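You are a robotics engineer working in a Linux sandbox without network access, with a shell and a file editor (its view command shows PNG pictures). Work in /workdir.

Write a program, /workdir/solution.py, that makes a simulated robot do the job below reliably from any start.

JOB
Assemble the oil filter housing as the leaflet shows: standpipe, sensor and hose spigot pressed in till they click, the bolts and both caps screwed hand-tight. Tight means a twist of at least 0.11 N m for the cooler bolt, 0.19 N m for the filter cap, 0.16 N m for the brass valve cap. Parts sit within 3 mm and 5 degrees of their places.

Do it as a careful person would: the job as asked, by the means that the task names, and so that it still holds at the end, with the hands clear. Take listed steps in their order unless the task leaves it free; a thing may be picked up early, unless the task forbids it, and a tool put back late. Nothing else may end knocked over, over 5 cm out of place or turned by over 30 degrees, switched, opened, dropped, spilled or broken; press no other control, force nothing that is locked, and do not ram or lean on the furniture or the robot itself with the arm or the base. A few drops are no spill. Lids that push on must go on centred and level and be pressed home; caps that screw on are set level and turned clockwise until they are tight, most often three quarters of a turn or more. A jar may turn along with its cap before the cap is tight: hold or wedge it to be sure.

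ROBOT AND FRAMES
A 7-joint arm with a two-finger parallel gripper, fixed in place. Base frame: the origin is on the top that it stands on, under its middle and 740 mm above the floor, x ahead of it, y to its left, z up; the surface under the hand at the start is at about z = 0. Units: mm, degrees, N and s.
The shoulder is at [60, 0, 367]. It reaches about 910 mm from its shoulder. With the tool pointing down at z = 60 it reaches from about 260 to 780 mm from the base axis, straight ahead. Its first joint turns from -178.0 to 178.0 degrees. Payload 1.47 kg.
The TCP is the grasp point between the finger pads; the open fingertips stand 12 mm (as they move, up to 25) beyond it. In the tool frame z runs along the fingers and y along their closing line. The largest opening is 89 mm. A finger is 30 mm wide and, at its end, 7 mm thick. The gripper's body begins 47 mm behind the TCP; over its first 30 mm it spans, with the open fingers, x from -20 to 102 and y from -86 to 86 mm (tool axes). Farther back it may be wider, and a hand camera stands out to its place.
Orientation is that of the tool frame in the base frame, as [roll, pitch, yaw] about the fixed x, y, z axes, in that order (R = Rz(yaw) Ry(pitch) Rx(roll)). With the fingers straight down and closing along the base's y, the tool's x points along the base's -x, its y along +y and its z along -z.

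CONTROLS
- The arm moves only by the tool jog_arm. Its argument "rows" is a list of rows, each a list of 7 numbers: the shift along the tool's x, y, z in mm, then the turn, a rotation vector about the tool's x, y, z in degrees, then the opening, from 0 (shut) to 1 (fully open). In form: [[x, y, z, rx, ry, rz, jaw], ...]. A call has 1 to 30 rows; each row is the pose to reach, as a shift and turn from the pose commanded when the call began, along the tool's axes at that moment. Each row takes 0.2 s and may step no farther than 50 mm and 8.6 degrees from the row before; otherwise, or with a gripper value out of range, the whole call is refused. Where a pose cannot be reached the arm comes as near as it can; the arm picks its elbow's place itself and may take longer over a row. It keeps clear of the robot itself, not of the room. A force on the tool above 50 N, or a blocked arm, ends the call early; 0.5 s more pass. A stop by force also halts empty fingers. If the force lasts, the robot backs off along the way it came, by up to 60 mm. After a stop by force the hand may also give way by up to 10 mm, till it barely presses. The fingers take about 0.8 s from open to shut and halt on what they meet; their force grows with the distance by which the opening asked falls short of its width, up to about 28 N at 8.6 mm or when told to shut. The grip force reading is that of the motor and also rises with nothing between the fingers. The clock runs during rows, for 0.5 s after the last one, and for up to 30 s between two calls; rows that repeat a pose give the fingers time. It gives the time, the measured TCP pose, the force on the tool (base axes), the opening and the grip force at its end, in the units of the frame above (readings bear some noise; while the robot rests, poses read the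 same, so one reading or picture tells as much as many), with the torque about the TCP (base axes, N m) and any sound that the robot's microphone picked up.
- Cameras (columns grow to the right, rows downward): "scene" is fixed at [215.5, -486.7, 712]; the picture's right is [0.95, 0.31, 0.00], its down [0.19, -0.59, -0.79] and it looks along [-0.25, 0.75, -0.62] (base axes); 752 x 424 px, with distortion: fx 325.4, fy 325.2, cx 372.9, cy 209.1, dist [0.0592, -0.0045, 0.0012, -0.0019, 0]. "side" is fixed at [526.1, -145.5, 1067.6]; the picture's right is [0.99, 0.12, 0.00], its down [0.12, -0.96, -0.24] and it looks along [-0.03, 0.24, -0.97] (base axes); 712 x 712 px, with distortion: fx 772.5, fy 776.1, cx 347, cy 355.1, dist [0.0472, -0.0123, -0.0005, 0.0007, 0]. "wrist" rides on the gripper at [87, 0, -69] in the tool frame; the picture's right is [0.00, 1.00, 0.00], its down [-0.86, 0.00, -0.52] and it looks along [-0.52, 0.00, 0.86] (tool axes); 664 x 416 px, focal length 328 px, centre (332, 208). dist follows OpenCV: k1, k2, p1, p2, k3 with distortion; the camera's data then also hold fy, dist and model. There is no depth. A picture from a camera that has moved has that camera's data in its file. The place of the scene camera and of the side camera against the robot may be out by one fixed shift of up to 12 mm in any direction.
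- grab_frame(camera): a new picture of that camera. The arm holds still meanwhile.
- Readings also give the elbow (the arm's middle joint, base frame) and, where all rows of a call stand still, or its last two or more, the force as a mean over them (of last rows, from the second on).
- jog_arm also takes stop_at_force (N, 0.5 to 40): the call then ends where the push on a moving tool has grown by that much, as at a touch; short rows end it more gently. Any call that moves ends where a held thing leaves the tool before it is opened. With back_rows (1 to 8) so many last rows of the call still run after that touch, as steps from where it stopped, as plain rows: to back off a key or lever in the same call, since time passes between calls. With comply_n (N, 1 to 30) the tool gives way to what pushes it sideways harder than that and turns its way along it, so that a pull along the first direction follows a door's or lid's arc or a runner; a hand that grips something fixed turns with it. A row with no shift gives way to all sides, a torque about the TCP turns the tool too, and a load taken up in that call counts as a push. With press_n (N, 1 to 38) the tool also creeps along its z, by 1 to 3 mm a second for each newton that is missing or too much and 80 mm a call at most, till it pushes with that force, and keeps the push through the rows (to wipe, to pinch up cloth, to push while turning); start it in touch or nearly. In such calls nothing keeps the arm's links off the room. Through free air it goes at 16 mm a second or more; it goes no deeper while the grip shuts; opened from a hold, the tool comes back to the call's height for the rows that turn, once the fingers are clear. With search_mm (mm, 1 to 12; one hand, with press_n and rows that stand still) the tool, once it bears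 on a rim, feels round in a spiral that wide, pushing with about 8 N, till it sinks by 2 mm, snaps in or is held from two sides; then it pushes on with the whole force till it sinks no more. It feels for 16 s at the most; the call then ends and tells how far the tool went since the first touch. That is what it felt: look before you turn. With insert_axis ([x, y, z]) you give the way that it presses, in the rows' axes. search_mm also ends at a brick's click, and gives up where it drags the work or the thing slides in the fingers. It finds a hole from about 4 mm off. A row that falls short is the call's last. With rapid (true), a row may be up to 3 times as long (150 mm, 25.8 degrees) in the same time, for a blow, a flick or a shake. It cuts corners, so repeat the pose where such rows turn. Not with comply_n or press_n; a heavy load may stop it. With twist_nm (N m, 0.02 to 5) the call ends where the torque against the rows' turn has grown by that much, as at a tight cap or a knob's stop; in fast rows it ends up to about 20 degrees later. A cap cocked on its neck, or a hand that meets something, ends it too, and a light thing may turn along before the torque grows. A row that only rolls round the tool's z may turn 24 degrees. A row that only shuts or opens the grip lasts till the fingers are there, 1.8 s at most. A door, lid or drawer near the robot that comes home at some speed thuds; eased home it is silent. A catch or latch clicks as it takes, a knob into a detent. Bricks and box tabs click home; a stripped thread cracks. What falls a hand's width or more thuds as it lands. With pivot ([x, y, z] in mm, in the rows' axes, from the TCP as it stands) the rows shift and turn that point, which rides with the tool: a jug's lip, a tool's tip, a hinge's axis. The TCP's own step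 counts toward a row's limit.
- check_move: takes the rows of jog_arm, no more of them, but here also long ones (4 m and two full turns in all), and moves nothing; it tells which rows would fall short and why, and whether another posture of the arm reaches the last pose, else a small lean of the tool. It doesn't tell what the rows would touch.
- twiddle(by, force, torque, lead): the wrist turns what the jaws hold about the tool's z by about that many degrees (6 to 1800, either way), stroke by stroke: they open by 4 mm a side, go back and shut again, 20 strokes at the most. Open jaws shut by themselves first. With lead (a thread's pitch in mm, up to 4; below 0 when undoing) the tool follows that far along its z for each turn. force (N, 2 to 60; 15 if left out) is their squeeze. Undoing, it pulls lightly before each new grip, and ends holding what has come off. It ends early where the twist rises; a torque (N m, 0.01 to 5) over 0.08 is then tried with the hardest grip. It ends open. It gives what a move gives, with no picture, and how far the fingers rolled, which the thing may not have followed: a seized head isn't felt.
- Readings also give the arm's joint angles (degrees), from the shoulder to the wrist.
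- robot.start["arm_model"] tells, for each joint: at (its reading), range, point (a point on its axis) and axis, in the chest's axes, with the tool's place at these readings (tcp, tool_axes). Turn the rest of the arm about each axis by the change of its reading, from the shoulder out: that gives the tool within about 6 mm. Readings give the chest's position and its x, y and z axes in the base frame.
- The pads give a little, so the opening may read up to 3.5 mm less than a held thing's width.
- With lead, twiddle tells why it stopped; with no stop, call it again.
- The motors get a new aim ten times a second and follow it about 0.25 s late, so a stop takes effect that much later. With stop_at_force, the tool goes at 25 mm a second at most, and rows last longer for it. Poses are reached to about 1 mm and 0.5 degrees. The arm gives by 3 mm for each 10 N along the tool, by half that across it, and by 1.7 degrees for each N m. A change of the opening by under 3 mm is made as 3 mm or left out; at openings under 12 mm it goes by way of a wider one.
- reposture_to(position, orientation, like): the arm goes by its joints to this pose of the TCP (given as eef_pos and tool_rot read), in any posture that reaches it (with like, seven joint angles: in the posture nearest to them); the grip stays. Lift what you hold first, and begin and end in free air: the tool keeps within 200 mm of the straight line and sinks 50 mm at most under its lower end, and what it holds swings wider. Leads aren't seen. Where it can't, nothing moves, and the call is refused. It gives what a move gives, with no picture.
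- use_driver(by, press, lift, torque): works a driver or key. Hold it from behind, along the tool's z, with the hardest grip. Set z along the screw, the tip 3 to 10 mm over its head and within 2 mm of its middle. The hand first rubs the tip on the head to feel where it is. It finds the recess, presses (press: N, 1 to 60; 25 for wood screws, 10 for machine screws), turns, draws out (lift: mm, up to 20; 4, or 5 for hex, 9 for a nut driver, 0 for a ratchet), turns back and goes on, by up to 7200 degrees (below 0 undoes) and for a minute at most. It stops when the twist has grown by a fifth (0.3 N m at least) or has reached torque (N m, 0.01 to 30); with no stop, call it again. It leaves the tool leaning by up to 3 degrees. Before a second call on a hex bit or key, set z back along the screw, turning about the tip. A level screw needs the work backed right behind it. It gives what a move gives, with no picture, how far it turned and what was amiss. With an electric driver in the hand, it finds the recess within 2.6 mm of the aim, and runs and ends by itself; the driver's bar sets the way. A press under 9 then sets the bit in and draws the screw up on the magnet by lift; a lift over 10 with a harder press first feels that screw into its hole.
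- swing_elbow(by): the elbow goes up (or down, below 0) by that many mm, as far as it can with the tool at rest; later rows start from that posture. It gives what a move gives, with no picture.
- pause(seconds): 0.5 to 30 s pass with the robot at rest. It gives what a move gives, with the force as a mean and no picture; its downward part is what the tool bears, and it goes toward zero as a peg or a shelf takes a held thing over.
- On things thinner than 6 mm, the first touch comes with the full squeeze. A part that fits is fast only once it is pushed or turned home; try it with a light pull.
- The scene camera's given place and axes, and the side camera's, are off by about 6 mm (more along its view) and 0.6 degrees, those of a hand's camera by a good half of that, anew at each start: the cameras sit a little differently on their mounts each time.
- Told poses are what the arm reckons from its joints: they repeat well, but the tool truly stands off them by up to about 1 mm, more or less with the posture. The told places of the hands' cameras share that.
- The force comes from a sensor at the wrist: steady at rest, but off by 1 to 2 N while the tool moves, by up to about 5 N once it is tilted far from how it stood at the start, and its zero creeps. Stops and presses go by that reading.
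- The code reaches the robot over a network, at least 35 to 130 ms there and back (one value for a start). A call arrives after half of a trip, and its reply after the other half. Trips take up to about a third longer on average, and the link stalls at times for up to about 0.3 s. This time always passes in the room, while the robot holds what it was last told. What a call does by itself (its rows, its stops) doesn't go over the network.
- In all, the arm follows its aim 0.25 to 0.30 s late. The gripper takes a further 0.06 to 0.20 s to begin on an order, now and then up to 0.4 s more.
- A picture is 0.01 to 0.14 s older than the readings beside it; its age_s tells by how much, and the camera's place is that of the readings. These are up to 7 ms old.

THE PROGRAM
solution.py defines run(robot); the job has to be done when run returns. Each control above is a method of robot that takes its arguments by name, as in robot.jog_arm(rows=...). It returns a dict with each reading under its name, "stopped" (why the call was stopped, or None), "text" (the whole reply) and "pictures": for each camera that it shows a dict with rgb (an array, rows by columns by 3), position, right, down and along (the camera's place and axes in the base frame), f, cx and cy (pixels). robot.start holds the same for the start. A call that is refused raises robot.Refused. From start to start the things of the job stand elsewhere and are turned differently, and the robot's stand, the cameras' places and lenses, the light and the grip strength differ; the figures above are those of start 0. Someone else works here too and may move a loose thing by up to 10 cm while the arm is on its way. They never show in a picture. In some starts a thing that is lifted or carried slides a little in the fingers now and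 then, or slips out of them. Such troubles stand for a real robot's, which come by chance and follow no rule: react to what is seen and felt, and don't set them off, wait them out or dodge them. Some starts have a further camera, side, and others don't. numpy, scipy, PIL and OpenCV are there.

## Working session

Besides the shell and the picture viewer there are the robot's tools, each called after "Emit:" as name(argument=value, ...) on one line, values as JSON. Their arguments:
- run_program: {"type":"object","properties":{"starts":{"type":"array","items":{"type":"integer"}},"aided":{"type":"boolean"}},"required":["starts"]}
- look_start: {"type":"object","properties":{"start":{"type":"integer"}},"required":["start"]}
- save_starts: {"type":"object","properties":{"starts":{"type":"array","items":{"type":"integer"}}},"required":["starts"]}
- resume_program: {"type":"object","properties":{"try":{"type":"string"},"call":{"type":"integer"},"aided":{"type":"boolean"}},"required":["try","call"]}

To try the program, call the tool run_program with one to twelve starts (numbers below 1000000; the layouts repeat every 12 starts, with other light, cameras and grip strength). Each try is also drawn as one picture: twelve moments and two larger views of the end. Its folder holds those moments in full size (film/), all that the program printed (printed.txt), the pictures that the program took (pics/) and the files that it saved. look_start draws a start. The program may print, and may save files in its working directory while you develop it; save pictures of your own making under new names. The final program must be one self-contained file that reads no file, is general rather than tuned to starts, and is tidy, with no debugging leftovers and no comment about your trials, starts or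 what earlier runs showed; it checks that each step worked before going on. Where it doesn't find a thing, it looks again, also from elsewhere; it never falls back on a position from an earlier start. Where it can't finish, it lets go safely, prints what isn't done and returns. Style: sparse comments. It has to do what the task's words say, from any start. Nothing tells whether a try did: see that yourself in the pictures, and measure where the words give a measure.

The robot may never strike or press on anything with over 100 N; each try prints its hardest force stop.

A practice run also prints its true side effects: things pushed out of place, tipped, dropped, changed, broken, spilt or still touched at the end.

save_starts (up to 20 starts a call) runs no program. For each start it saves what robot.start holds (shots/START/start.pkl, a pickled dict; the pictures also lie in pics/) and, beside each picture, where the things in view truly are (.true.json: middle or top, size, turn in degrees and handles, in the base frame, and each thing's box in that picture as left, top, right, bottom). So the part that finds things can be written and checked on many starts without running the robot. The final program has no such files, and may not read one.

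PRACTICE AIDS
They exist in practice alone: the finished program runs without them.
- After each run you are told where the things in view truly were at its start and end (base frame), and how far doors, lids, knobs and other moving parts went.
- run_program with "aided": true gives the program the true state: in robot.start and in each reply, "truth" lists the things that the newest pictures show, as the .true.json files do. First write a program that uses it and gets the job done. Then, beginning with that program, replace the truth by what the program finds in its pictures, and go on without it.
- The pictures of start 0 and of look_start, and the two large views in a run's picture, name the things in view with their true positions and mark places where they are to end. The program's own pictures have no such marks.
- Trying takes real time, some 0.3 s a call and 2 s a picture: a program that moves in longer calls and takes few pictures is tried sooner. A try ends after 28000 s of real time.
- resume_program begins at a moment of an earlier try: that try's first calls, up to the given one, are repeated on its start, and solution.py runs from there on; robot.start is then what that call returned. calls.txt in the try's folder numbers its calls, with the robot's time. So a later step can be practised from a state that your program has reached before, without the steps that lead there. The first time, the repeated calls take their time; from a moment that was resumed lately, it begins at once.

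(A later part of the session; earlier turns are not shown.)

```bash
cd /workdir && cat src/f_arm.py src/g_find.py src/y_debug.py build.py
```

```text
# ---------------------------------------------------------------- driving the arm

class Arm:
    """The robot, with its last readings and the pose it was last told."""

    def __init__(self, robot, world):
        self.robot, self.world = robot, world
        self.rng = np.random.default_rng(1)
        self.mount = np.zeros(6)
        self.load = None
        self.read(robot.start)
        self.aim = (self.p, self.R)
        self.opening = self.gap

    def read(self, reply):
        self.reply = reply
        self.p = np.array(reply["eef_pos"], float)
        self.R = Rotation.from_euler("xyz", reply["tool_rot"], degrees=True).as_matrix()
        self.q = np.array(reply["joint angles"], float)
        self.gap = float(reply["finger_gap"])
        self.force = np.array(reply["contact_force"], float)
        return reply

    def call(self, name, **arguments):
        try:
            reply = self.read(getattr(self.robot, name)(**arguments))
        except self.robot.Refused as refusal:
            raise Failed(f"{name} was refused: {refusal}")
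        trace(self, name, arguments)  #DBG
        if self.load is not None and ("left the tool" in (reply["stopped"] or "") or self.gap < self.opening + 0.4):
            self.aim = (self.p, self.R)
            raise Dropped(f"the {self.load.kind} slipped out of the fingers")
        return reply

    def jog(self, poses, **options):
        """Run one row for each pose. Returns why the arm stopped early, or None."""
        p0, R0 = self.aim
        jaw = float(np.clip(self.opening / OPEN, 0, 1))
        rows = [[*map(float, R0.T @ (p - p0)), *map(float, turn_of(R0.T @ R)), jaw] for p, R in poses]
        stopped = self.call("jog_arm", rows=rows, **options)["stopped"]
        lost = stopped or "press_n" in options or norm(self.p - poses[-1][0]) > 14
        self.aim = (self.p, self.R) if lost else poses[-1]
        return stopped

    def slide(self, p, R=None, step=25.0, rest=0, **options):
        """Move the tool along a straight line."""
        p0, R0 = self.aim
        spin = np.zeros(3) if R is None else turn_of(R @ R0.T)
        count = int(np.clip(np.ceil(max(norm(p - p0) / step, norm(spin) / 6)), 1, 30 - rest))
        poses = [(p0 + (p - p0) * s, turn(spin * s) @ R0) for s in np.arange(1, count + 1) / count]
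        return self.jog(poses + poses[-1:] * rest, **options)

    def lower(self, p, step, force=5.0):
        """Move along a line until something is touched. Tells whether it was."""
        while norm(p - self.aim[0]) > step * 28:
            if self.slide(self.aim[0] + unit(p - self.aim[0]) * step * 25, step=step, stop_at_force=force):
                return True
        return bool(self.slide(p, step=step, rest=1, stop_at_force=force))

    def back_out(self, move):
        """Leave the way that a move came in."""
        start = move.points[-1]
        offset = (self.aim[0] - start) * (1, 1, 0) if norm((self.aim[0] - start)[:2]) < 8 else 0
        for point, step in zip(move.points[-2::-1], (6, 15, 25)):
            if point[2] > self.aim[0][2] + 1:
                self.slide(point + offset, step=step)

    def set_gap(self, gap):
        self.opening = float(np.clip(gap, 0, OPEN))
        self.jog([self.aim] * 3)

    def hand(self):
        return hand_balls(self.gap, self.load)

    def hop(self, q):
        p, R = (a[0] for a in tool_pose(q))
        orientation = Rotation.from_matrix(R @ turn((0.003, 0.004, 0))).as_euler("xyz", degrees=True)
        stopped = self.call("reposture_to", position=p.tolist(), orientation=orientation.tolist(), like=q.tolist())["stopped"]
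        self.aim = (self.p, self.R) if stopped else (p, R)
        if stopped:
            raise Failed(f"the arm was stopped on its way: {stopped}")

    def go(self, goal):
        """Go to a posture by short joint moves round whatever is known to be in the way."""
        for attempt in range(4):
            router = Router(self.world.solids(), self.hand(), self.rng)
            router.MARGIN = (16.0, 24.0, 10.0, 16.0)[attempt]
            path = router.route(self.q, goal)
            if path is None:
                if attempt >= 2:
                    break
                continue
            try:
                for q in self.stages(path, 1.0 if attempt == 0 else 0.5):
                    self.hop(q)
                    if travel(self.q, q) > 22:
                        break
                else:
                    return
            except Failed as trouble:
                print("  route:", trouble)  #DBG
                if isinstance(trouble, Dropped) or "refused" not in str(trouble):
                    raise
        raise Failed("there is no free way for the arm")

    @staticmethod
    def stages(path, scale):
        """Cut a path into hops so short that the arm goes them as planned."""
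        for a, b in zip(path, path[1:]):
            for count in range(1, 20):
                q = a + np.linspace(0, 1, 2 * count + 1)[:, None] * (b - a)
                p = tool_pose(q)[0]
                bow = norm(p[1::2] - (p[:-1:2] + p[2::2]) / 2).max()
                if np.abs((b - a) * (1, 1, 1, 1, 0.8, 1, 0.5)).max() / count < 50 * scale and bow < 35 * scale:
                    break
            yield from q[2::2]

    def view(self, camera="wrist"):
        reply = self.robot.grab_frame(camera=camera)
        view = self.make_view(reply["pictures"][camera], camera)
        keep_view(self, view, reply["pictures"][camera], camera)  #DBG
        return view

    def make_view(self, picture, camera):
        if camera != "wrist":
            return View(picture)
        view = View(picture, self.mount)
        R = view.told_axes @ CAMERA_AXES.T
        view.tool = (self.p, self.R)
        for x, y, z, r in finger_balls(self.gap):
            centre = view.told + R @ ((x, y, z) - CAMERA_AT)
            depth = (centre - view.eye) @ view.axes[:, 2]
            if depth > 25:
                size = (r + 2.2) * view.focal[0] / depth * norm(centre - view.eye) / depth
                cv2.circle(view.free, tuple(int(c) for c in view.project(centre).round()), int(size), 0, -1)
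        return view

    def look(self, target, distance, slants=(0, 15, 30), prefer=None, avoid=(), upper=25.0):
        """Take a picture of a point from about that distance, as nearly from the first slant as may be.

        prefer rates the camera's axes; avoid holds views whose line of sight is not to be repeated.
        """
        solids = self.world.solids()
        poses, costs = [], []
        for slant, scale in itertools.product(slants, (1.0, 1.25, 1.6)):
            for bearing in range(0, 360, 30) if slant else (0,):
                sight = -heading(bearing, 90 - slant)
                eye = target - sight * distance * scale
                if hidden(target[None], eye, solids + [COLUMN], upper)[0]:
                    continue
                again = sum(3 * max(0.0, 1 - angle(sight, target - v.eye) / 30) for v in avoid)
                for roll in range(0, 360, 30):
                    axes = frame(sight, heading(roll)) @ turn(-EX * 6)
                    R = axes @ CAMERA_AXES.T
                    poses.append((eye - R @ CAMERA_AT, R))
                    costs.append(abs(slant - slants[0]) / 14 + (scale - 1) * 4 + again + (prefer(axes) if prefer else 0))
        if not poses:
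            raise Failed("there is no line of sight")
        p, R = (np.array(a) for a in zip(*poses))
        q, cost = postures(p, R, 8.0)
        cost = cost + travel(self.q, q) / 90
        pick = cost.argmin(1)
        q, cost = q[np.arange(len(p)), pick], cost.min(1) + costs
        order = np.argsort(cost)[:np.isfinite(cost).sum()]
        tries = 0
        for i in range(0, len(order), 30):
            some = order[i:i + 30]
            for j in some[arm_clearance(q[some], solids + [BLANKET], self.hand()) > 12]:
                try:
                    self.go(q[j])
                    return self.view()
                except Failed:
                    tries += 1
                    if tries > 3:
                        raise
        raise Failed("there is no place to look from")


# ---------------------------------------------------------------- looking for things

NEEDED = {"cooler": 1, "filter cap": 1, "filter": 1, "standpipe": 1, "brass cap": 1, "sensor": 1, "orange seal": 2,
          "green seal": 2, "spring": 1, "spigot": 1, "piston": 1, "bolt": 4}


class Scout:
    """Keeps the world's picture of the bench up to date."""

    def __init__(self, arm, world):
        self.arm, self.world = arm, world
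        self.look = arm.look
        self.hints, self.ghosts = [], []

    def find_station(self):
        """Find the rack, the housing and the leaflet, and calibrate the hand camera."""
        arm, world = self.arm, self.world
        views = []
        for rack in self.rack_guesses():
            world.rack, world.housing = rack, Place(rack.at([-160, 85, 0]), rack.yaw)
            try:
                views = [self.look(world.housing.at([60, 0, 30]), 420, upper=120)]
            except Failed:
                continue
            score, housing = spot_housing(views[0], world.housing)
            if score > 0.7:
                break
        else:
            raise Failed("the housing was not found")
        quality, pos, R = register(views[0], housing_outline(), housing, 8, (0, -2, 2), [])
        world.housing = housing = Place(pos[:2], yaw_of(R[:, 0]))
        views.append(self.look(housing.at([-60, 115, 10]), 430, (30, 15, 45), upper=120,
                               prefer=lambda axes: 2 * (1 - abs(axes[:, 0] @ housing.R[:, 0]))))
        world.leaflet = find_leaflet(views, housing, world.housing_solids() + STAND)
        close = []
        for slants in ((0, 15, 30), (35, 25, 15), (35, 25, 15), (35, 25, 15), (10, 25, 0)):
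            close.append(self.look(housing.at([-15, -20, DECK]), 225, slants, avoid=close,
                                   prefer=lambda axes: sum(2 * max(0, axes[:, 0] @ v.axes[:, 0]) ** 2 for v in close)))
        arm.mount, world.housing = calibrate(close, housing, world.housing_solids()[-1:])
        views += close + [self.look(world.rack.at([81, 78, RACK_TOP]), 270)]
        for view in views:
            view.remount(arm.mount)
        quality, world.rack = fit_rack(views, world.rack, world.housing_solids() + STAND, 40)
        say("station", world.housing.origin, world.housing.yaw, "rack", round(quality, 2))  #DBG
        return views

    def rack_guesses(self):
        """Where the rack may be: first by the fixed cameras, then by a look round with the hand."""
        pictures = self.arm.robot.start["pictures"]
        for camera in sorted(pictures):
            score, place = spot_rack(self.arm.make_view(pictures[camera], camera))
            if score > 0.7:
                yield place
        for bearing in (0, 45, 90, -45, -90):
            self.world.rack = self.world.housing = None
            try:
                views = [self.look(heading(bearing) * 520, 620, (15, 30), upper=120), self.arm.view("scene")]
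            except Failed:
                continue
            for view in views:
                score, place = spot_rack(view)
                if score > 0.6:
                    yield place

    def missing(self, kinds):
        return [k for k in kinds if sum(p.kind == k for p in self.world.parts) < NEEDED[k]]

    def around(self, part):
        return [s for s in self.world.solids([part]) if s.distance(part.middle) < 250]

    def weigh(self, part, views, solids=None):
        """Fit a part to the nearest of the pictures that should show it."""
        solids = self.around(part) if solids is None else solids
        views = sorted(views, key=lambda v: norm(v.eye - part.middle))
        views = [v for v in views if norm(v.eye - part.middle) < 480 and v.shows(v.project(part.middle), -20)
                 and rating(v, part, solids)[1] > 0.5][:5]
        if not views:
            return part.moved(part.pos, part.R)
        apart = max(angle(a.eye - part.middle, b.eye - part.middle) for a in views for b in views) > 20
        found = refine(views, part, solids, 2.5 if apart else 0.7, 9 if part.lying and apart else 0.1)
        rested = self.rested(found)
        if rested is not None:
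            found = refine(views, rested, solids, 0.05, 0.1, (2, 1.5, 1.2))
        found.views = views
        return found

    def rested(self, part):
        """A lying part put down exactly on the level floor that it nearly rests on, or None."""
        floors = {self.world.floor(part.pos + part.axis * s) for s in np.linspace(0, part.length, 4)}
        rise = 90 - angle(part.axis, UP)
        if not part.lying or len(floors) > 1 or (part.kind != "bolt" and abs(rise - LYING[part.kind]) > 5):
            return None
        R = frame(heading(yaw_of(part.axis), rise if part.kind == "bolt" else LYING[part.kind]), UP)
        rested = resting(part.kind, part.middle, part.length / 2, R, floors.pop())
        return rested if abs(rested.middle[2] - part.middle[2]) < 2.5 else None

    def plausible(self, part):
        """Whether a part could lie there: in nothing else, on something, and not ruled out before."""
        balls = part.balls()
        room = clearance(balls[:, :3] @ part.R.T + part.pos, balls[:, 3], self.world.solids([part], cup=False))
        return ((-7.0 if part.kind in ("piston", "spring") else -3.5) < room.min() < 4.5
                and all(g.kind != part.kind or norm(g.middle - part.middle) > 10 for g in self.ghosts))

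    def examine(self, part, count=2):
        """Take pictures of a part from near, from across its axis if it lies."""
        across, views = np.cross(UP, part.axis), []
        for _ in range(count):
            try:
                views.append(self.look(part.middle, 205 + part.radius, (25, 10, 38), avoid=views, upper=part.radius + 3,
                                       prefer=lambda axes: 2.5 * (across @ across * 0.42 - abs(axes[:, 2] @ across))))
            except Failed:
                break
        return views

    def match(self, part, views):
        """The best fit to these pictures near a part's pose."""
        solids, guesses = self.around(part), [part]
        for view in views:
            guesses.append(search(view, part, 6, solids))
        if part.kind == "bolt" and part.lying:
            for rise, flip in ((15, 0), (-15, 0), (0, 180)):
                R = frame(heading(yaw_of(part.axis) + flip, rise), UP)
                guesses.append(search(views[0], part.moved(part.middle - R[:, 2] * part.length / 2, R), 6, solids))
        return max((self.weigh(guess, views, solids) for guess in guesses), key=lambda p: p.score)

    def inspect(self, part):
        """Look at a known part again. Tells whether it is still there, and brings its pose up to date."""
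        views = self.examine(part, 1 + part.lying)
        if not views:
            return True
        found = self.match(part, views)
        if found.score < 0.75:
            views += self.examine(part, 2)[1:]
            found = self.match(part, views)
        say("inspected", part.kind, round(found.score, 2), found.middle - part.middle, "rise", round(90 - angle(found.axis, UP)), off_truth(self.arm, found))  #DBG
        if found.score < min(0.62, part.score - 0.1 if part.score else 1):
            return False
        part.pos, part.R, part.score, part.views = found.pos, found.R, found.score, found.views
        return True

    def confirm(self, part, view):
        """Check a part in a picture taken just before the grip, and refine its pose."""
        solids = self.around(part)
        if rating(view, part, solids)[1] < 0.45:
            say("confirm: not in view")  #DBG
            return True
        guesses = [part, search(view, part, 5, solids)]
        found = max((refine([view], guess, solids, 0.05) for guess in guesses), key=lambda p: p.score)
        say("confirm", part.kind, round(found.score, 2), found.middle - part.middle, round(angle(found.axis, part.axis), 1))  #DBG
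        if found.score < 0.5 or (part.lying and norm(found.middle - part.middle) > 3):
            return False
        if part.lying or part.kind == "cooler":
            found = refine([view] + part.views[:2], part if part.lying else found, solids, 0.05, 0.1, (2.5, 1.5, 1.2))
        part.pos, part.R = found.pos, found.R
        return True

    def lose(self, part, where=None):
        """Forget where a part is, but for a place to begin looking."""
        self.world.parts = [p for p in self.world.parts if p is not part]
        self.hints.append((part.kind, part.middle if where is None else where))

    def locate(self, kind):
        """The loose parts of a kind, at least one; whatever has been lost is looked for first."""
        for attempt in range(5):
            for part in self.world.loose(kind):
                if not part.inspected:
                    part.inspected = self.inspect(part)
                    if not part.inspected:
                        self.lose(part)
            while self.hints:
                lost, where = self.hints.pop()
                self.survey([lost], [], where * (1, 1, 0), 140, True)
            if not self.world.loose(kind):
                self.survey([kind], [], unusual=True)
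            if self.world.loose(kind) and all(p.inspected for p in self.world.loose(kind)):
                return self.world.loose(kind)
            if attempt and not self.world.loose(kind):
                break
        raise Failed(f"no {kind} was found")

    def take_stock(self, views):
        """Find all parts: first those that stand in the rack, then the rest."""
        for kind, seats in RACK_SEATS.items():
            for seat in seats:
                found = self.weigh(Part(kind, self.world.rack.at(seat), np.eye(3)), views)
                if found.score > 0.74 and norm(found.pos - self.world.rack.at(seat)) < 5:
                    self.accept(found)
        self.survey(list(NEEDED), views)

    def accept(self, part, inspected=False):
        say("found", part.kind, round(part.score, 2), len(part.views), part.middle, off_truth(self.arm, part))  #DBG
        part.inspected = inspected or (not part.lying and part.kind != "cooler")
        self.world.parts.append(part)

    def survey(self, kinds, views, centre=None, reach=640, unusual=False):
        """Look over the bench, or round a point, until all parts of these kinds are known."""
        world = self.world
        cells, worth = self.cells(centre, reach)
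        patience = 10 if centre is None else 3
        centre = world.housing.origin if centre is None else centre
        views, done, leads, doubtful = list(views), 0, [], []
        for _ in range(45):
            for view in views[done:]:
                worth *= np.where(self.covered(view, cells), 0.12, 1.0)
                for kind in self.missing(kinds):
                    leads = self.sift(leads + candidates(view, kind, world, centre, reach, unusual), views, kind)
            done = len(views)
            if not self.missing(kinds):
                return
            leads = [p for p in leads if p.kind in self.missing(kinds) and self.plausible(p)
                     and all(p.kind != d.kind or norm(p.middle - d.middle) > 10 for d in doubtful)]
            best = max(leads, key=lambda p: p.score, default=None)
            density = np.exp(-(norm(cells[:, None] - cells) / 110) ** 2) @ worth * np.sqrt(worth)
            if best is not None and patience and best.score > (0.7 if density.max() > 0.8 else 0.56):
                leads.remove(best)
                close = self.examine(best)
                views += close
                found = self.match(best, close) if close else best
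                say("examined", found.kind, round(best.score, 2), round(found.score, 2), found.middle)  #DBG
                if found.score > 0.72 and self.plausible(found):
                    self.accept(found, True)
                else:
                    doubtful += [found, best.moved(best.pos, best.R)]
                    patience -= 1
            elif density.max() > 0.12:
                target = cells[density.argmax()]
                worth[norm(cells - target) < 40] *= 0.3
                try:
                    views.append(self.look(target, min(330, 200 + reach / 2), upper=3))
                except Failed:
                    worth[norm(cells - target) < 70] = 0
            else:
                break
        for part in sorted(doubtful, key=lambda p: -p.score):
            if part.score > (0.58 if reach > 300 else 0.66) and self.missing([part.kind]) and self.plausible(part):
                self.accept(part, True)

    def sift(self, leads, views, kind):
        """Weigh the new leads of a kind against all pictures, and take the sure ones as found."""
        keep = [p for p in leads if p.kind != kind]
        for part in sorted((p for p in leads if p.kind == kind), key=lambda p: -p.score):
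            if part.score < 0.5 or any(p.kind == kind and norm(p.middle - part.middle) < 4 and p.axis @ part.axis > 0.9 for p in keep):
                continue
            if not part.views:
                part = self.weigh(part, views)
            if part.score < 0.5 or not self.plausible(part):
                continue
            if part.score > (0.8 if len(part.views) > 1 else 0.88) and self.missing([kind]):
                self.accept(part)
            else:
                keep.append(part)
        return keep

    def cells(self, centre, reach):
        """Points where a part could lie, and how much each is worth a look."""
        world = self.world
        if centre is None:
            local = level_grid((-570, -360), (541, 361), 30, 0).reshape(-1, 3)
            cells, spread = world.housing.at(local), norm(local / (470, 290, 1))
        else:
            cells = level_grid(centre - reach, centre + reach + 1, 25, 0).reshape(-1, 3)
            spread = norm((cells - centre)[:, :2]) / reach * 1.25
        cells[:, 2] = [world.floor(c) + 10 for c in cells]
        keep = (clearance(cells, 0.0, world.solids()) > 4) & (spread < 1.35) & (norm(cells - SHOULDER) < 1050)
        if world.leaflet is not None:
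            x, y, _ = world.leaflet.local(cells).T
            keep &= (y < 0) | (np.abs(x) > LEAFLET[0] / 2)
        return cells[keep], np.exp(-spread[keep] ** 4)

    def covered(self, view, cells):
        around = cells[:, None] + ring(4) * 14
        seen = view.shows(view.project(around), 12).all(1) & (norm(cells - view.eye) < 430)
        if seen.any():
            solids = self.world.solids()
            inside = clearance(around[seen], 0.0, solids) < 2
            seen[seen] = (~hidden(around[seen], view.eye, solids) | inside).all(1)
        return seen
import pickle, time  #DBG
np.set_printoptions(precision=2, suppress=True, linewidth=170)  #DBG
KEPT = []  #DBG
TRACE = open("trace.txt", "w")  #DBG
COUNT = [0]  #DBG
def trace(arm, name, arguments):  #DBG
    r = arm.reply; COUNT[0] += 1  #DBG
    a = {k: v for k, v in arguments.items() if k not in ("rows", "position", "orientation", "like")}  #DBG
    extra = [l for l in r["text"].split("\n") if not l.startswith(("t:", "eef_pos", "tool_rot", "contact_force", "moment", "finger_", "joint", "elbow", "chest", "stop", "truth"))]  #DBG
    dev = f"dev {np.abs(arm.q - arguments['like']).max():.0f}" if "like" in arguments else (np.array(arguments["rows"][-1]), len(arguments["rows"])) if "rows" in arguments else ""  #DBG
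    if "like" in arguments and np.abs(arm.q - arguments["like"]).max() > 9: print("   DEVIATED", COUNT[0], "from", getattr(arm, "last_q", None), "like", np.array(arguments["like"]), "got", arm.q, file=TRACE)  #DBG
    arm.last_q = arm.q  #DBG
    with open("state.pkl", "ab") as f: pickle.dump(dict(call=COUNT[0], mount=arm.mount, opening=arm.opening, load=arm.load and (arm.load.kind, arm.load.pos, arm.load.R), places=[w and (w.origin, w.yaw) for w in (arm.world.housing, arm.world.rack, arm.world.leaflet)], parts=[(w.kind, w.pos, w.R, w.fitted) for w in arm.world.parts]), f)  #DBG
    print(COUNT[0], r["t"], name[:7], dev, a, "p", arm.p, "F", arm.force, "M", r["moment"], "gap", arm.gap, r["finger_force"], (r["stopped"] or "")[:110], " | ".join(extra), file=TRACE, flush=True)  #DBG
def keep_view(arm, view, picture, camera):  #DBG
    COUNT[0] += 1  #DBG
    view.number = len(KEPT); KEPT.append(COUNT[0])  #DBG
    print(COUNT[0], "picture", view.number, camera, file=TRACE, flush=True)  #DBG
    with open("views.pkl", "ab") as f:  #DBG
        pickle.dump(dict(call=COUNT[0], camera=camera, picture={**picture, "rgb": cv2.imencode(".png", picture["rgb"])[1]}, p=arm.p, R=arm.R, gap=arm.gap, q=arm.q, mount=arm.mount, load=arm.load and (arm.load.kind, arm.load.pos, arm.load.R), places=[w and (w.origin, w.yaw) for w in (arm.world.housing, arm.world.rack, arm.world.leaflet)], parts=[(w.kind, w.pos, w.R, w.fitted) for w in arm.world.parts], truth=arm.reply.get("truth")), f)  #DBG
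def say(*words):  #DBG
    print(f"[{COUNT[0]}]", *words); print("##", *words, file=TRACE, flush=True)  #DBG
def restore(job, run, call):  #DBG
    import glob  #DBG
    folder = glob.glob(f"/workdir/runs/{run}*")[0]; d = None  #DBG
    for name in ("views.pkl", "state.pkl"):  #DBG
        try:  #DBG
            with open(f"{folder}/{name}", "rb") as f:  #DBG
                while True:  #DBG
                    e = pickle.load(f)  #DBG
                    if e["call"] <= call + 1 and (d is None or e["call"] >= d["call"]): d = e  #DBG
        except (EOFError, FileNotFoundError): pass  #DBG
    w, arm = job.world, job.arm; COUNT[0] = call  #DBG
    w.housing, w.rack, w.leaflet = [p and Place(*p) for p in d["places"]]; arm.mount = d["mount"]  #DBG
    for k, p, R, fitted in d["parts"]: w.parts.append(Part(k, p, R)); w.parts[-1].fitted = fitted  #DBG
    arm.load = d["load"] and Part(*d["load"]); arm.opening = d.get("opening", arm.gap)  #DBG
NAMES={'cooler bolt':'bolt','white standpipe':'standpipe','oil pressure sensor':'sensor','filter cap':'filter cap','oil filter':'filter','new oil cooler':'cooler','large orange seal':'orange seal','small green seal':'green seal','valve piston':'piston','valve spring':'spring','brass valve cap':'brass cap','hose spigot':'spigot'}  #DBG
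def off_truth(arm, part):  #DBG
    T = [t for t in arm.reply.get("truth") or [] if NAMES.get(t["name"]) == part.kind]  #DBG
    if not T: return ""  #DBG
    t = min(T, key=lambda t: norm(part.middle - t["centre"]))  #DBG
    return f"<truth {(t['centre'] - part.middle).round(1).tolist()} tilt {t.get('tilt')}>"  #DBG
def resume(job):  #DBG
    import os  #DBG
    if os.path.exists("/workdir/resume.txt") and job.arm.reply["t"] > 5:  #DBG
        run, call = open("/workdir/resume.txt").read().split(); restore(job, run, int(call))  #DBG
def check_hold(job, seat):  #DBG
    arm, held = job.arm, job.arm.load; view = arm.view()  #DBG
    def pose_of(x):  #DBG
        R = arm.R @ turn(EY * x[3]) @ held.R  #DBG
        return arm.p + arm.R @ (held.middle + x[:3]) - R[:, 2] * held.length / 2, R  #DBG
    x = fit_outline([view], outline_of(held.kind), pose_of, (1.5, 0.4, 1.5, 4), (4, 2.5, 1.5, 1.2))  #DBG
    arm.jog([arm.aim])  #DBG
    say("in hand", x.round(1), np.round(rating(view, held.moved(*pose_of(x * 0)), []), 2), np.round(rating(view, held.moved(*pose_of(x)), []), 2), off_truth(arm, held.moved(*pose_of(x * 0))))  #DBG
import glob,sys
final='final' in sys.argv
extra=[a for a in sys.argv[1:] if a.endswith('.py')]
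fs=sorted(glob.glob('/workdir/src/*.py'))
s=''.join(open(f).read() for f in fs+extra)
if final: s=''.join(l for l in s.splitlines(True) if not l.rstrip().endswith('#DBG')).rstrip()+'\n'
compile(s,'solution.py','exec')
open('/workdir/solution.py','w').write(s); print(len(s.splitlines()),'lines')
```

```bash
cd /workdir && cat src/c_motion.py
```

```text
# ---------------------------------------------------------------- the arm's shape and paths

# The arm with all joints at zero.
JOINT_POINTS = np.array([[60, 0, 367], [60, 0, 367], [60, 0, 660], [112.5, 0, 660],
                         [35, 0, 1002.5], [35, 0, 1002.5], [-41, 0, 1099.5]])
JOINT_AXES = np.array([UP, EY, UP, EY, UP, EY, UP])
TCP_AT_ZERO = np.array([-41, 0, 1249.5])
TOOL_AT_ZERO = np.diag([-1.0, -1.0, 1.0])
JOINT_LOW = np.array([-171, -110, -168, 27, -168, -55, -168.0])
JOINT_HIGH = np.array([171, 112, 168, 173, 168, 128, 168.0])
SHOULDER = JOINT_POINTS[0]
OPEN = 88.8
CAMERA_AT = np.array([87.0, 0.0, -69.0])
CAMERA_AXES = frame((-0.517, 0, 0.856), EY)

# Link, ball centre with all joints at zero, radius.
ARM_BALLS = np.array([
    (0, 60, -25, 367, 60), (0, 60, 25, 367, 60),
    (1, 60, 85, 367, 60), (1, 60, 90, 425, 54), (1, 60, 75, 480, 54), (1, 60, 20, 510, 54), (1, 60, 0, 550, 52),
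    (2, 70, 0, 595, 52), (2, 112, 30, 660, 58), (2, 112, -15, 660, 58), (2, 95, 25, 625, 54),
    (3, 112, -70, 660, 58), (3, 75, -75, 700, 50), (3, 38, -65, 738, 52), (3, 35, 0, 738, 54),
    (3, 35, 0, 780, 50), (3, 35, 0, 820, 50),
    (4, 35, 0, 850, 49), (4, 35, -35, 885, 43), (4, 35, -60, 922, 40), (4, 35, -62, 962, 42), (4, 35, -55, 1002, 50),
    (5, 35, -10, 1002, 52), (5, 35, 28, 1002, 52), (5, -5, 8, 1002, 52), (5, -43, 0, 995, 53),
    (5, -41, 0, 1035, 47), (5, -41, 0, 1068, 44),
], float)
ARM_LINKS = ARM_BALLS[:, 0].astype(int)


def tip_of(gap):
    """How far the fingertips stand beyond the TCP."""
    return float(np.sqrt(55 ** 2 - (gap / 2 - 8.9) ** 2) - 30)


@functools.lru_cache(maxsize=256)
def finger_balls(gap):
    tip, inner = tip_of(gap), gap / 2
    out = [(x, inner + 3.5, tip - z, 3.5) for x in np.linspace(-12, 12, 5) for z in (3.5, 9, 15, 22, 30, 38)]
    out += [(x, inner + y, tip - 1, 1) for x in np.linspace(-14, 14, 5) for y in (1, 6)]
    out += [(x, inner + y, tip - z, 1) for x in (-14.5, 14.5) for y in (1, 6) for z in (5, 10, 16)]
    out += [(x, inner + 9, tip - z, 4.5) for x in (-6, 0, 6) for z in (15, 22, 29, 36)]
    out += [(x, inner + 8, tip - 45, 9) for x in (-8, 8)]
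    knuckle = np.array([inner + 9, tip - 45])
    corner = np.array([np.interp(gap, (0, 27, OPEN), (44, 55, 76)), np.interp(gap, (0, 27, OPEN), (-50, -54, -75))])
    for share in (0.35, 0.7, 1.0):
        out.append((0, *(knuckle + share * (corner - knuckle)), 13))
    out.append((0, *(corner + (40, -90)) / 2, 14))
    out = np.array(out)
    return np.vstack([out, out * (1, -1, 1, 1)])


BODY_BALLS = np.array(
    [(x, y, -57, 12) for x in (-10, 10) for y in (-38, -19, 0, 19, 38)]
    + [(x, y, z, 18) for x in (-18, 18) for y in (-35, -12, 12, 35) for z in (-72, -95)]
    + [(0, y, z, 40) for y in (-15, 15) for z in (-115, -140)]
    + [(0, 0, -172, 42), (0, -44, -168, 16)]
    + [(-47, y, z, 16) for y in (-9, 9) for z in (-89, -106)]
    + [(93, 0, -81, 25), (70, 0, -102, 14), (50, 0, -113, 14)], float)


def hand_balls(gap, load=None):
    """Balls of the hand in the tool's frame; load is a part with its pose in that frame."""
    out = [finger_balls(gap), BODY_BALLS]
    if load is not None:
        b = load.balls()
        out.append(np.column_stack([b[:, :3] @ load.R.T + load.pos, b[:, 3]]))
    return np.vstack(out)


def hand_clearance(p, R, balls, solids, limit=12.0):
    """The least clearance of the hand at each of several poses."""
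    points = balls[:, :3] @ np.swapaxes(R, -1, -2) + p[..., None, :]
    return clearance(points, balls[:, 3], solids + [COLUMN], limit).min(-1)


def about(axis, degrees):
    a = np.radians(degrees)[..., None, None]
    K = np.cross(np.eye(3), axis)
    return np.eye(3) + np.sin(a) * K + (1 - np.cos(a)) * (K @ K)


def links(q):
    """Turn and shift of each link from its place at zero, for rows of joint angles."""
    R, t = np.tile(np.eye(3), (len(q), 1, 1)), np.zeros((len(q), 3))
    turns, shifts = [], []
    for i in range(7):
        pivot = R @ JOINT_POINTS[i] + t
        R = R @ about(JOINT_AXES[i], q[:, i])
        t = pivot - R @ JOINT_POINTS[i]
        turns.append(R)
        shifts.append(t)
    return np.stack(turns, 1), np.stack(shifts, 1)


def tool_pose(q):
    R, t = links(np.atleast_2d(q))
    return R[:, 6] @ TCP_AT_ZERO + t[:, 6], R[:, 6] @ TOOL_AT_ZERO


def arm_clearance(q, solids, hand=None, limit=30.0):
    """The least clearance of the arm, and of the hand if given, for rows of joint angles."""
    R, t = links(q)
    points = (R[:, ARM_LINKS] @ ARM_BALLS[:, 1:4, None])[..., 0] + t[:, ARM_LINKS]
    radii = ARM_BALLS[:, 4]
    out = clearance(points, radii, solids, limit).min(1)
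    low, far = ARM_LINKS < 2, ARM_LINKS > 3
    own = norm(points[:, far, None] - points[:, None, low]) - radii[far, None] - radii[low]
    out = np.minimum(out, own.min((1, 2)) + 14)
    out = np.minimum(out, (COLUMN.distance(points[:, far]) - radii[far]).min(1) + 6)
    p, T = R[:, 6] @ TCP_AT_ZERO + t[:, 6], R[:, 6] @ TOOL_AT_ZERO
    bulk = np.array([(93, 0, -81, 25), (0, 45, -65, 40), (0, -45, -65, 40), (0, 0, -120, 55), (0, 0, 0, 40)])
    near = ARM_LINKS < 4
    body = bulk[:, :3] @ np.swapaxes(T, 1, 2) + p[:, None]
    own = norm(body[:, :, None] - points[:, None, near]) - bulk[:, 3, None] - radii[near]
    out = np.minimum(out, own.min((1, 2)) + 5)
    return out if hand is None else np.minimum(out, hand_clearance(p, T, hand, solids, limit))


def postures(p, R, step=4.0):
    """The postures that reach each pose, sampled along joint 7: angles (n, k, 7) and cost (n, k)."""
    q7 = np.tile(np.arange(JOINT_LOW[6], JOINT_HIGH[6] + 1, step), 2)
    side = np.repeat([1.0, -1.0], len(q7) // 2)
    R6 = (R @ TOOL_AT_ZERO)[:, None] @ about(UP, -q7)
    span = p[:, None] - R6 @ (TCP_AT_ZERO - JOINT_POINTS[5]) - SHOULDER
    upper, fore = JOINT_POINTS[3] - SHOULDER, JOINT_POINTS[4] - JOINT_POINTS[3]
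    bend = (norm(span) ** 2 - upper @ upper - fore @ fore) / (2 * norm(upper) * norm(fore))
    q4 = np.arccos(np.clip(bend, -1, 1)) + np.arctan2(upper[0], upper[2]) - np.arctan2(fore[0], fore[2])
    s4, c4 = np.sin(q4), np.cos(q4)
    beta = np.arctan2(c4 * upper[0] - s4 * upper[2] + fore[0], s4 * upper[0] + c4 * upper[2] + fore[2])
    n, y6 = unit(span), R6[..., 1]
    along = (n * y6).sum(-1)
    across = y6 - along[..., None] * n
    sb, cb = np.sin(beta)[..., None], np.cos(beta)[..., None]
    c = -cb[..., 0] * along / (np.abs(sb[..., 0]) * np.maximum(norm(across), 1e-6))
    across = unit(across)
    m = c[..., None] * across + (side * np.sqrt(np.maximum(0, 1 - c * c)))[..., None] * np.cross(n, across)
    z4 = cb * n + np.abs(sb) * m
    x4 = (n - cb * z4) / sb
    y4 = np.cross(z4, x4)
    x3, z3 = c4[..., None] * x4 + s4[..., None] * z4, c4[..., None] * z4 - s4[..., None] * x4
    q5 = np.arctan2(-(y6 * x4).sum(-1), (y6 * y4).sum(-1))
    q6 = np.arctan2((R6[..., 2] * np.cross(y6, z4)).sum(-1), (R6[..., 2] * z4).sum(-1))
    both = []
    for s in (1, -1):
        both.append(np.stack([np.arctan2(s * z3[..., 1], s * z3[..., 0]), s * np.arccos(np.clip(z3[..., 2], -1, 1)),
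                              np.arctan2(s * y4[..., 2], -s * x3[..., 2]), q4, q5, q6,
                              np.broadcast_to(np.radians(q7), q4.shape)], -1))
    q = np.degrees(np.concatenate(both, 1))
    room = np.minimum(q - JOINT_LOW, JOINT_HIGH - q)
    valid = np.tile((np.abs(bend) < 1) & (np.abs(c) < 1), 2) & (room.min(-1) > 0)
    level = unit(np.cross(UP, n))
    swivel = np.tile(np.degrees(np.arccos(np.clip((y4 * level).sum(-1), -1, 1))), 2)
    cost = ((swivel / 45) ** 2 + (q[..., 2] / 90) ** 2 + (q[..., 4] / 130) ** 2
            + (np.maximum(0, 1 - room / (20, 20, 25, 14, 25, 20, 30)) ** 2).sum(-1) * 2)
    return q, np.where(valid, cost, np.inf)


def follow(q, p, R):
    """The postures nearest to rows of joint angles that reach the given poses, and their misses."""
    q = np.array(np.atleast_2d(q), float)
    for _ in range(7):
        T, t = links(q)
        tcp = T[:, 6] @ TCP_AT_ZERO + t[:, 6]
        error = np.hstack([(p - tcp) / 300, np.radians(turn_of(R @ np.swapaxes(T[:, 6] @ TOOL_AT_ZERO, 1, 2)))])
        axes = (T @ JOINT_AXES[:, :, None])[..., 0]
        arms = tcp[:, None] - (T @ JOINT_POINTS[:, :, None])[..., 0] - t
        J = np.concatenate([np.cross(axes, arms) / 300, axes], 2)
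        move = (J @ np.linalg.solve(np.swapaxes(J, 1, 2) @ J + 3e-4 * np.eye(6), error[..., None]))[..., 0]
        q += np.degrees(move * np.minimum(1, 0.3 / (np.abs(move).max(1, keepdims=True) + 1e-9)))
    return q, norm(error) * 300


def within_limits(q):
    return ((q > JOINT_LOW - 1) & (q < JOINT_HIGH + 1)).all(-1)


def travel(a, b):
    return norm((b - a) * (1, 1, 0.7, 0.8, 0.5, 0.5, 0.35))


def line_posture(points, R, solids, near=None, extra=None):
    """The best posture from which the tool can follow the points at one orientation.

    Returns the joint angles at each point and a cost, or None.
    """
    q, cost = (a[0] for a in postures(points[-1][None], R[None], 3.0))
    if near is not None:
        cost = cost + travel(near, q) / 200
    if extra is not None:
        cost = cost + extra(q)
    order = np.argsort(cost)[:min(70, np.isfinite(cost).sum())]
    if not len(order):
        return None
    q, cost = q[order], cost[order]
    room = arm_clearance(q, solids)
    keep = np.flatnonzero(room > 2)
    keep = keep[np.argsort((cost + (30 - room) / 15)[keep])[:12]]
    if not len(keep):
        return None
    chain, cost, room = [q[keep]], cost[keep], room[keep]
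    for p in points[-2::-1]:
        q, miss = follow(chain[0], p, R)
        cost = np.where((miss < 1) & within_limits(q), cost + (np.abs(q - chain[0]).max(1) / 40) ** 2, np.inf)
        room = np.minimum(room, arm_clearance(q, solids))
        chain.insert(0, q)
    cost = np.where(room > 2, cost + (30 - room) / 15, np.inf)
    i = cost.argmin()
    return (np.array(chain)[:, i], float(cost[i])) if np.isfinite(cost[i]) else None


class Router:
    """Finds a chain of straight moves in joint space that keeps the arm and hand off the solids."""

    MARGIN = 16.0

    def __init__(self, solids, hand, rng):
        self.solids, self.hand, self.rng = solids, hand, rng
        self.ends = self.slack = self.low = None

    def fits(self, q):
        off = np.stack([travel(end, q) for end in self.ends], 1)
        need = np.minimum(self.MARGIN, (self.slack + off * 0.6).min(1))
        return (arm_clearance(q, self.solids, self.hand, self.MARGIN + 1) >= need) & (
            self.lowest(q) >= np.minimum(HEADROOM + 4, (self.low + off * 0.6).min(1)))

    def lowest(self, q):
        p, R = tool_pose(q)
        return (R[:, 2] @ self.hand[:, :3].T - self.hand[:, 3]).min(1) + p[:, 2]

    def reach(self, a, b):
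        """The share of the way from a to b that is free."""
        share = np.linspace(0, 1, int(travel(a, b) / 1.6) + 2)[1:]
        for i in range(0, len(share), 24):
            ok = self.fits(a + share[i:i + 24, None] * (b - a))
            if not ok.all():
                return max(0.0, share[i + ok.argmin()] - 2 * share[0])
        return 1.0

    def free(self, a, b):
        return self.fits(a + np.linspace(0.1, 0.9, 7)[:, None] * (b - a)).all() and self.reach(a, b) == 1

    def raised(self, q, height):
        p, R = tool_pose(q)
        inward = unit((SHOULDER - p[0]) * (1, 1, 0)) * (0.5 if q[3] < 60 else 0)
        return np.clip(follow(q, p + (UP + inward) * height, R)[0][0], JOINT_LOW, JOINT_HIGH)

    def route(self, start, goal, rounds=500):
        self.ends = np.array([start, goal])
        self.slack = arm_clearance(self.ends, self.solids, self.hand, self.MARGIN + 1) - 1.5
        self.low = self.lowest(self.ends) - 3
        if self.free(start, goal):
            return [start, goal]
        for height in (40, 90, 160):
            for way in ([self.raised((start + goal) / 2, height)],
                        [self.raised(start, height), self.raised(goal, height)]):
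                path = [start, *way, goal]
                if all(self.free(a, b) for a, b in zip(path, path[1:])):
                    return self.shorten(path)
        return self.grow(start, goal, rounds)

    def grow(self, start, goal, rounds):
        trees = [([start], [-1]), ([goal], [-1])]

        def extend(tree, target, most):
            nodes, parents = tree
            i = int(travel(np.array(nodes), target).argmin())
            full = min(1.0, most / (travel(nodes[i], target) + 1e-6))
            end = nodes[i] + (target - nodes[i]) * full
            share = self.reach(nodes[i], end)
            if share * travel(nodes[i], end) < 2 and share < 1:
                return 0.0
            nodes.append(nodes[i] + (end - nodes[i]) * share)
            parents.append(i)
            return share * full

        for n in range(rounds):
            one, other = trees[n % 2], trees[1 - n % 2]
            if n < 4:
                target = self.raised(one[0][0], 120 if n < 2 else 250)
            else:
                centre = start + (goal - start) * self.rng.random()
                target = np.clip(centre + self.rng.normal(0, 25 + 50 * self.rng.random(), 7), JOINT_LOW, JOINT_HIGH)
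            if extend(one, target, 50) and extend(other, one[0][-1], 1e4) == 1:
                halves = []
                for nodes, parents in trees:
                    i, half = len(nodes) - 1, []
                    while i >= 0:
                        half.append(nodes[i])
                        i = parents[i]
                    halves.append(half)
                return self.shorten(halves[0][::-1] + halves[1][1:])
        return None

    def shorten(self, path):
        for _ in range(3):
            out, i = [path[0]], 0
            while i < len(path) - 1:
                i = next(j for j in range(len(path) - 1, i, -1) if j == i + 1 or self.free(path[i], path[j]))
                out.append(path[i])
            for i in range(1, len(out) - 1):
                for share in (0.6, 0.3):
                    q = out[i] + ((out[i - 1] + out[i + 1]) / 2 - out[i]) * share
                    if self.free(out[i - 1], q) and self.free(q, out[i + 1]):
                        out[i] = q
                        break
            path = out
        return path
```

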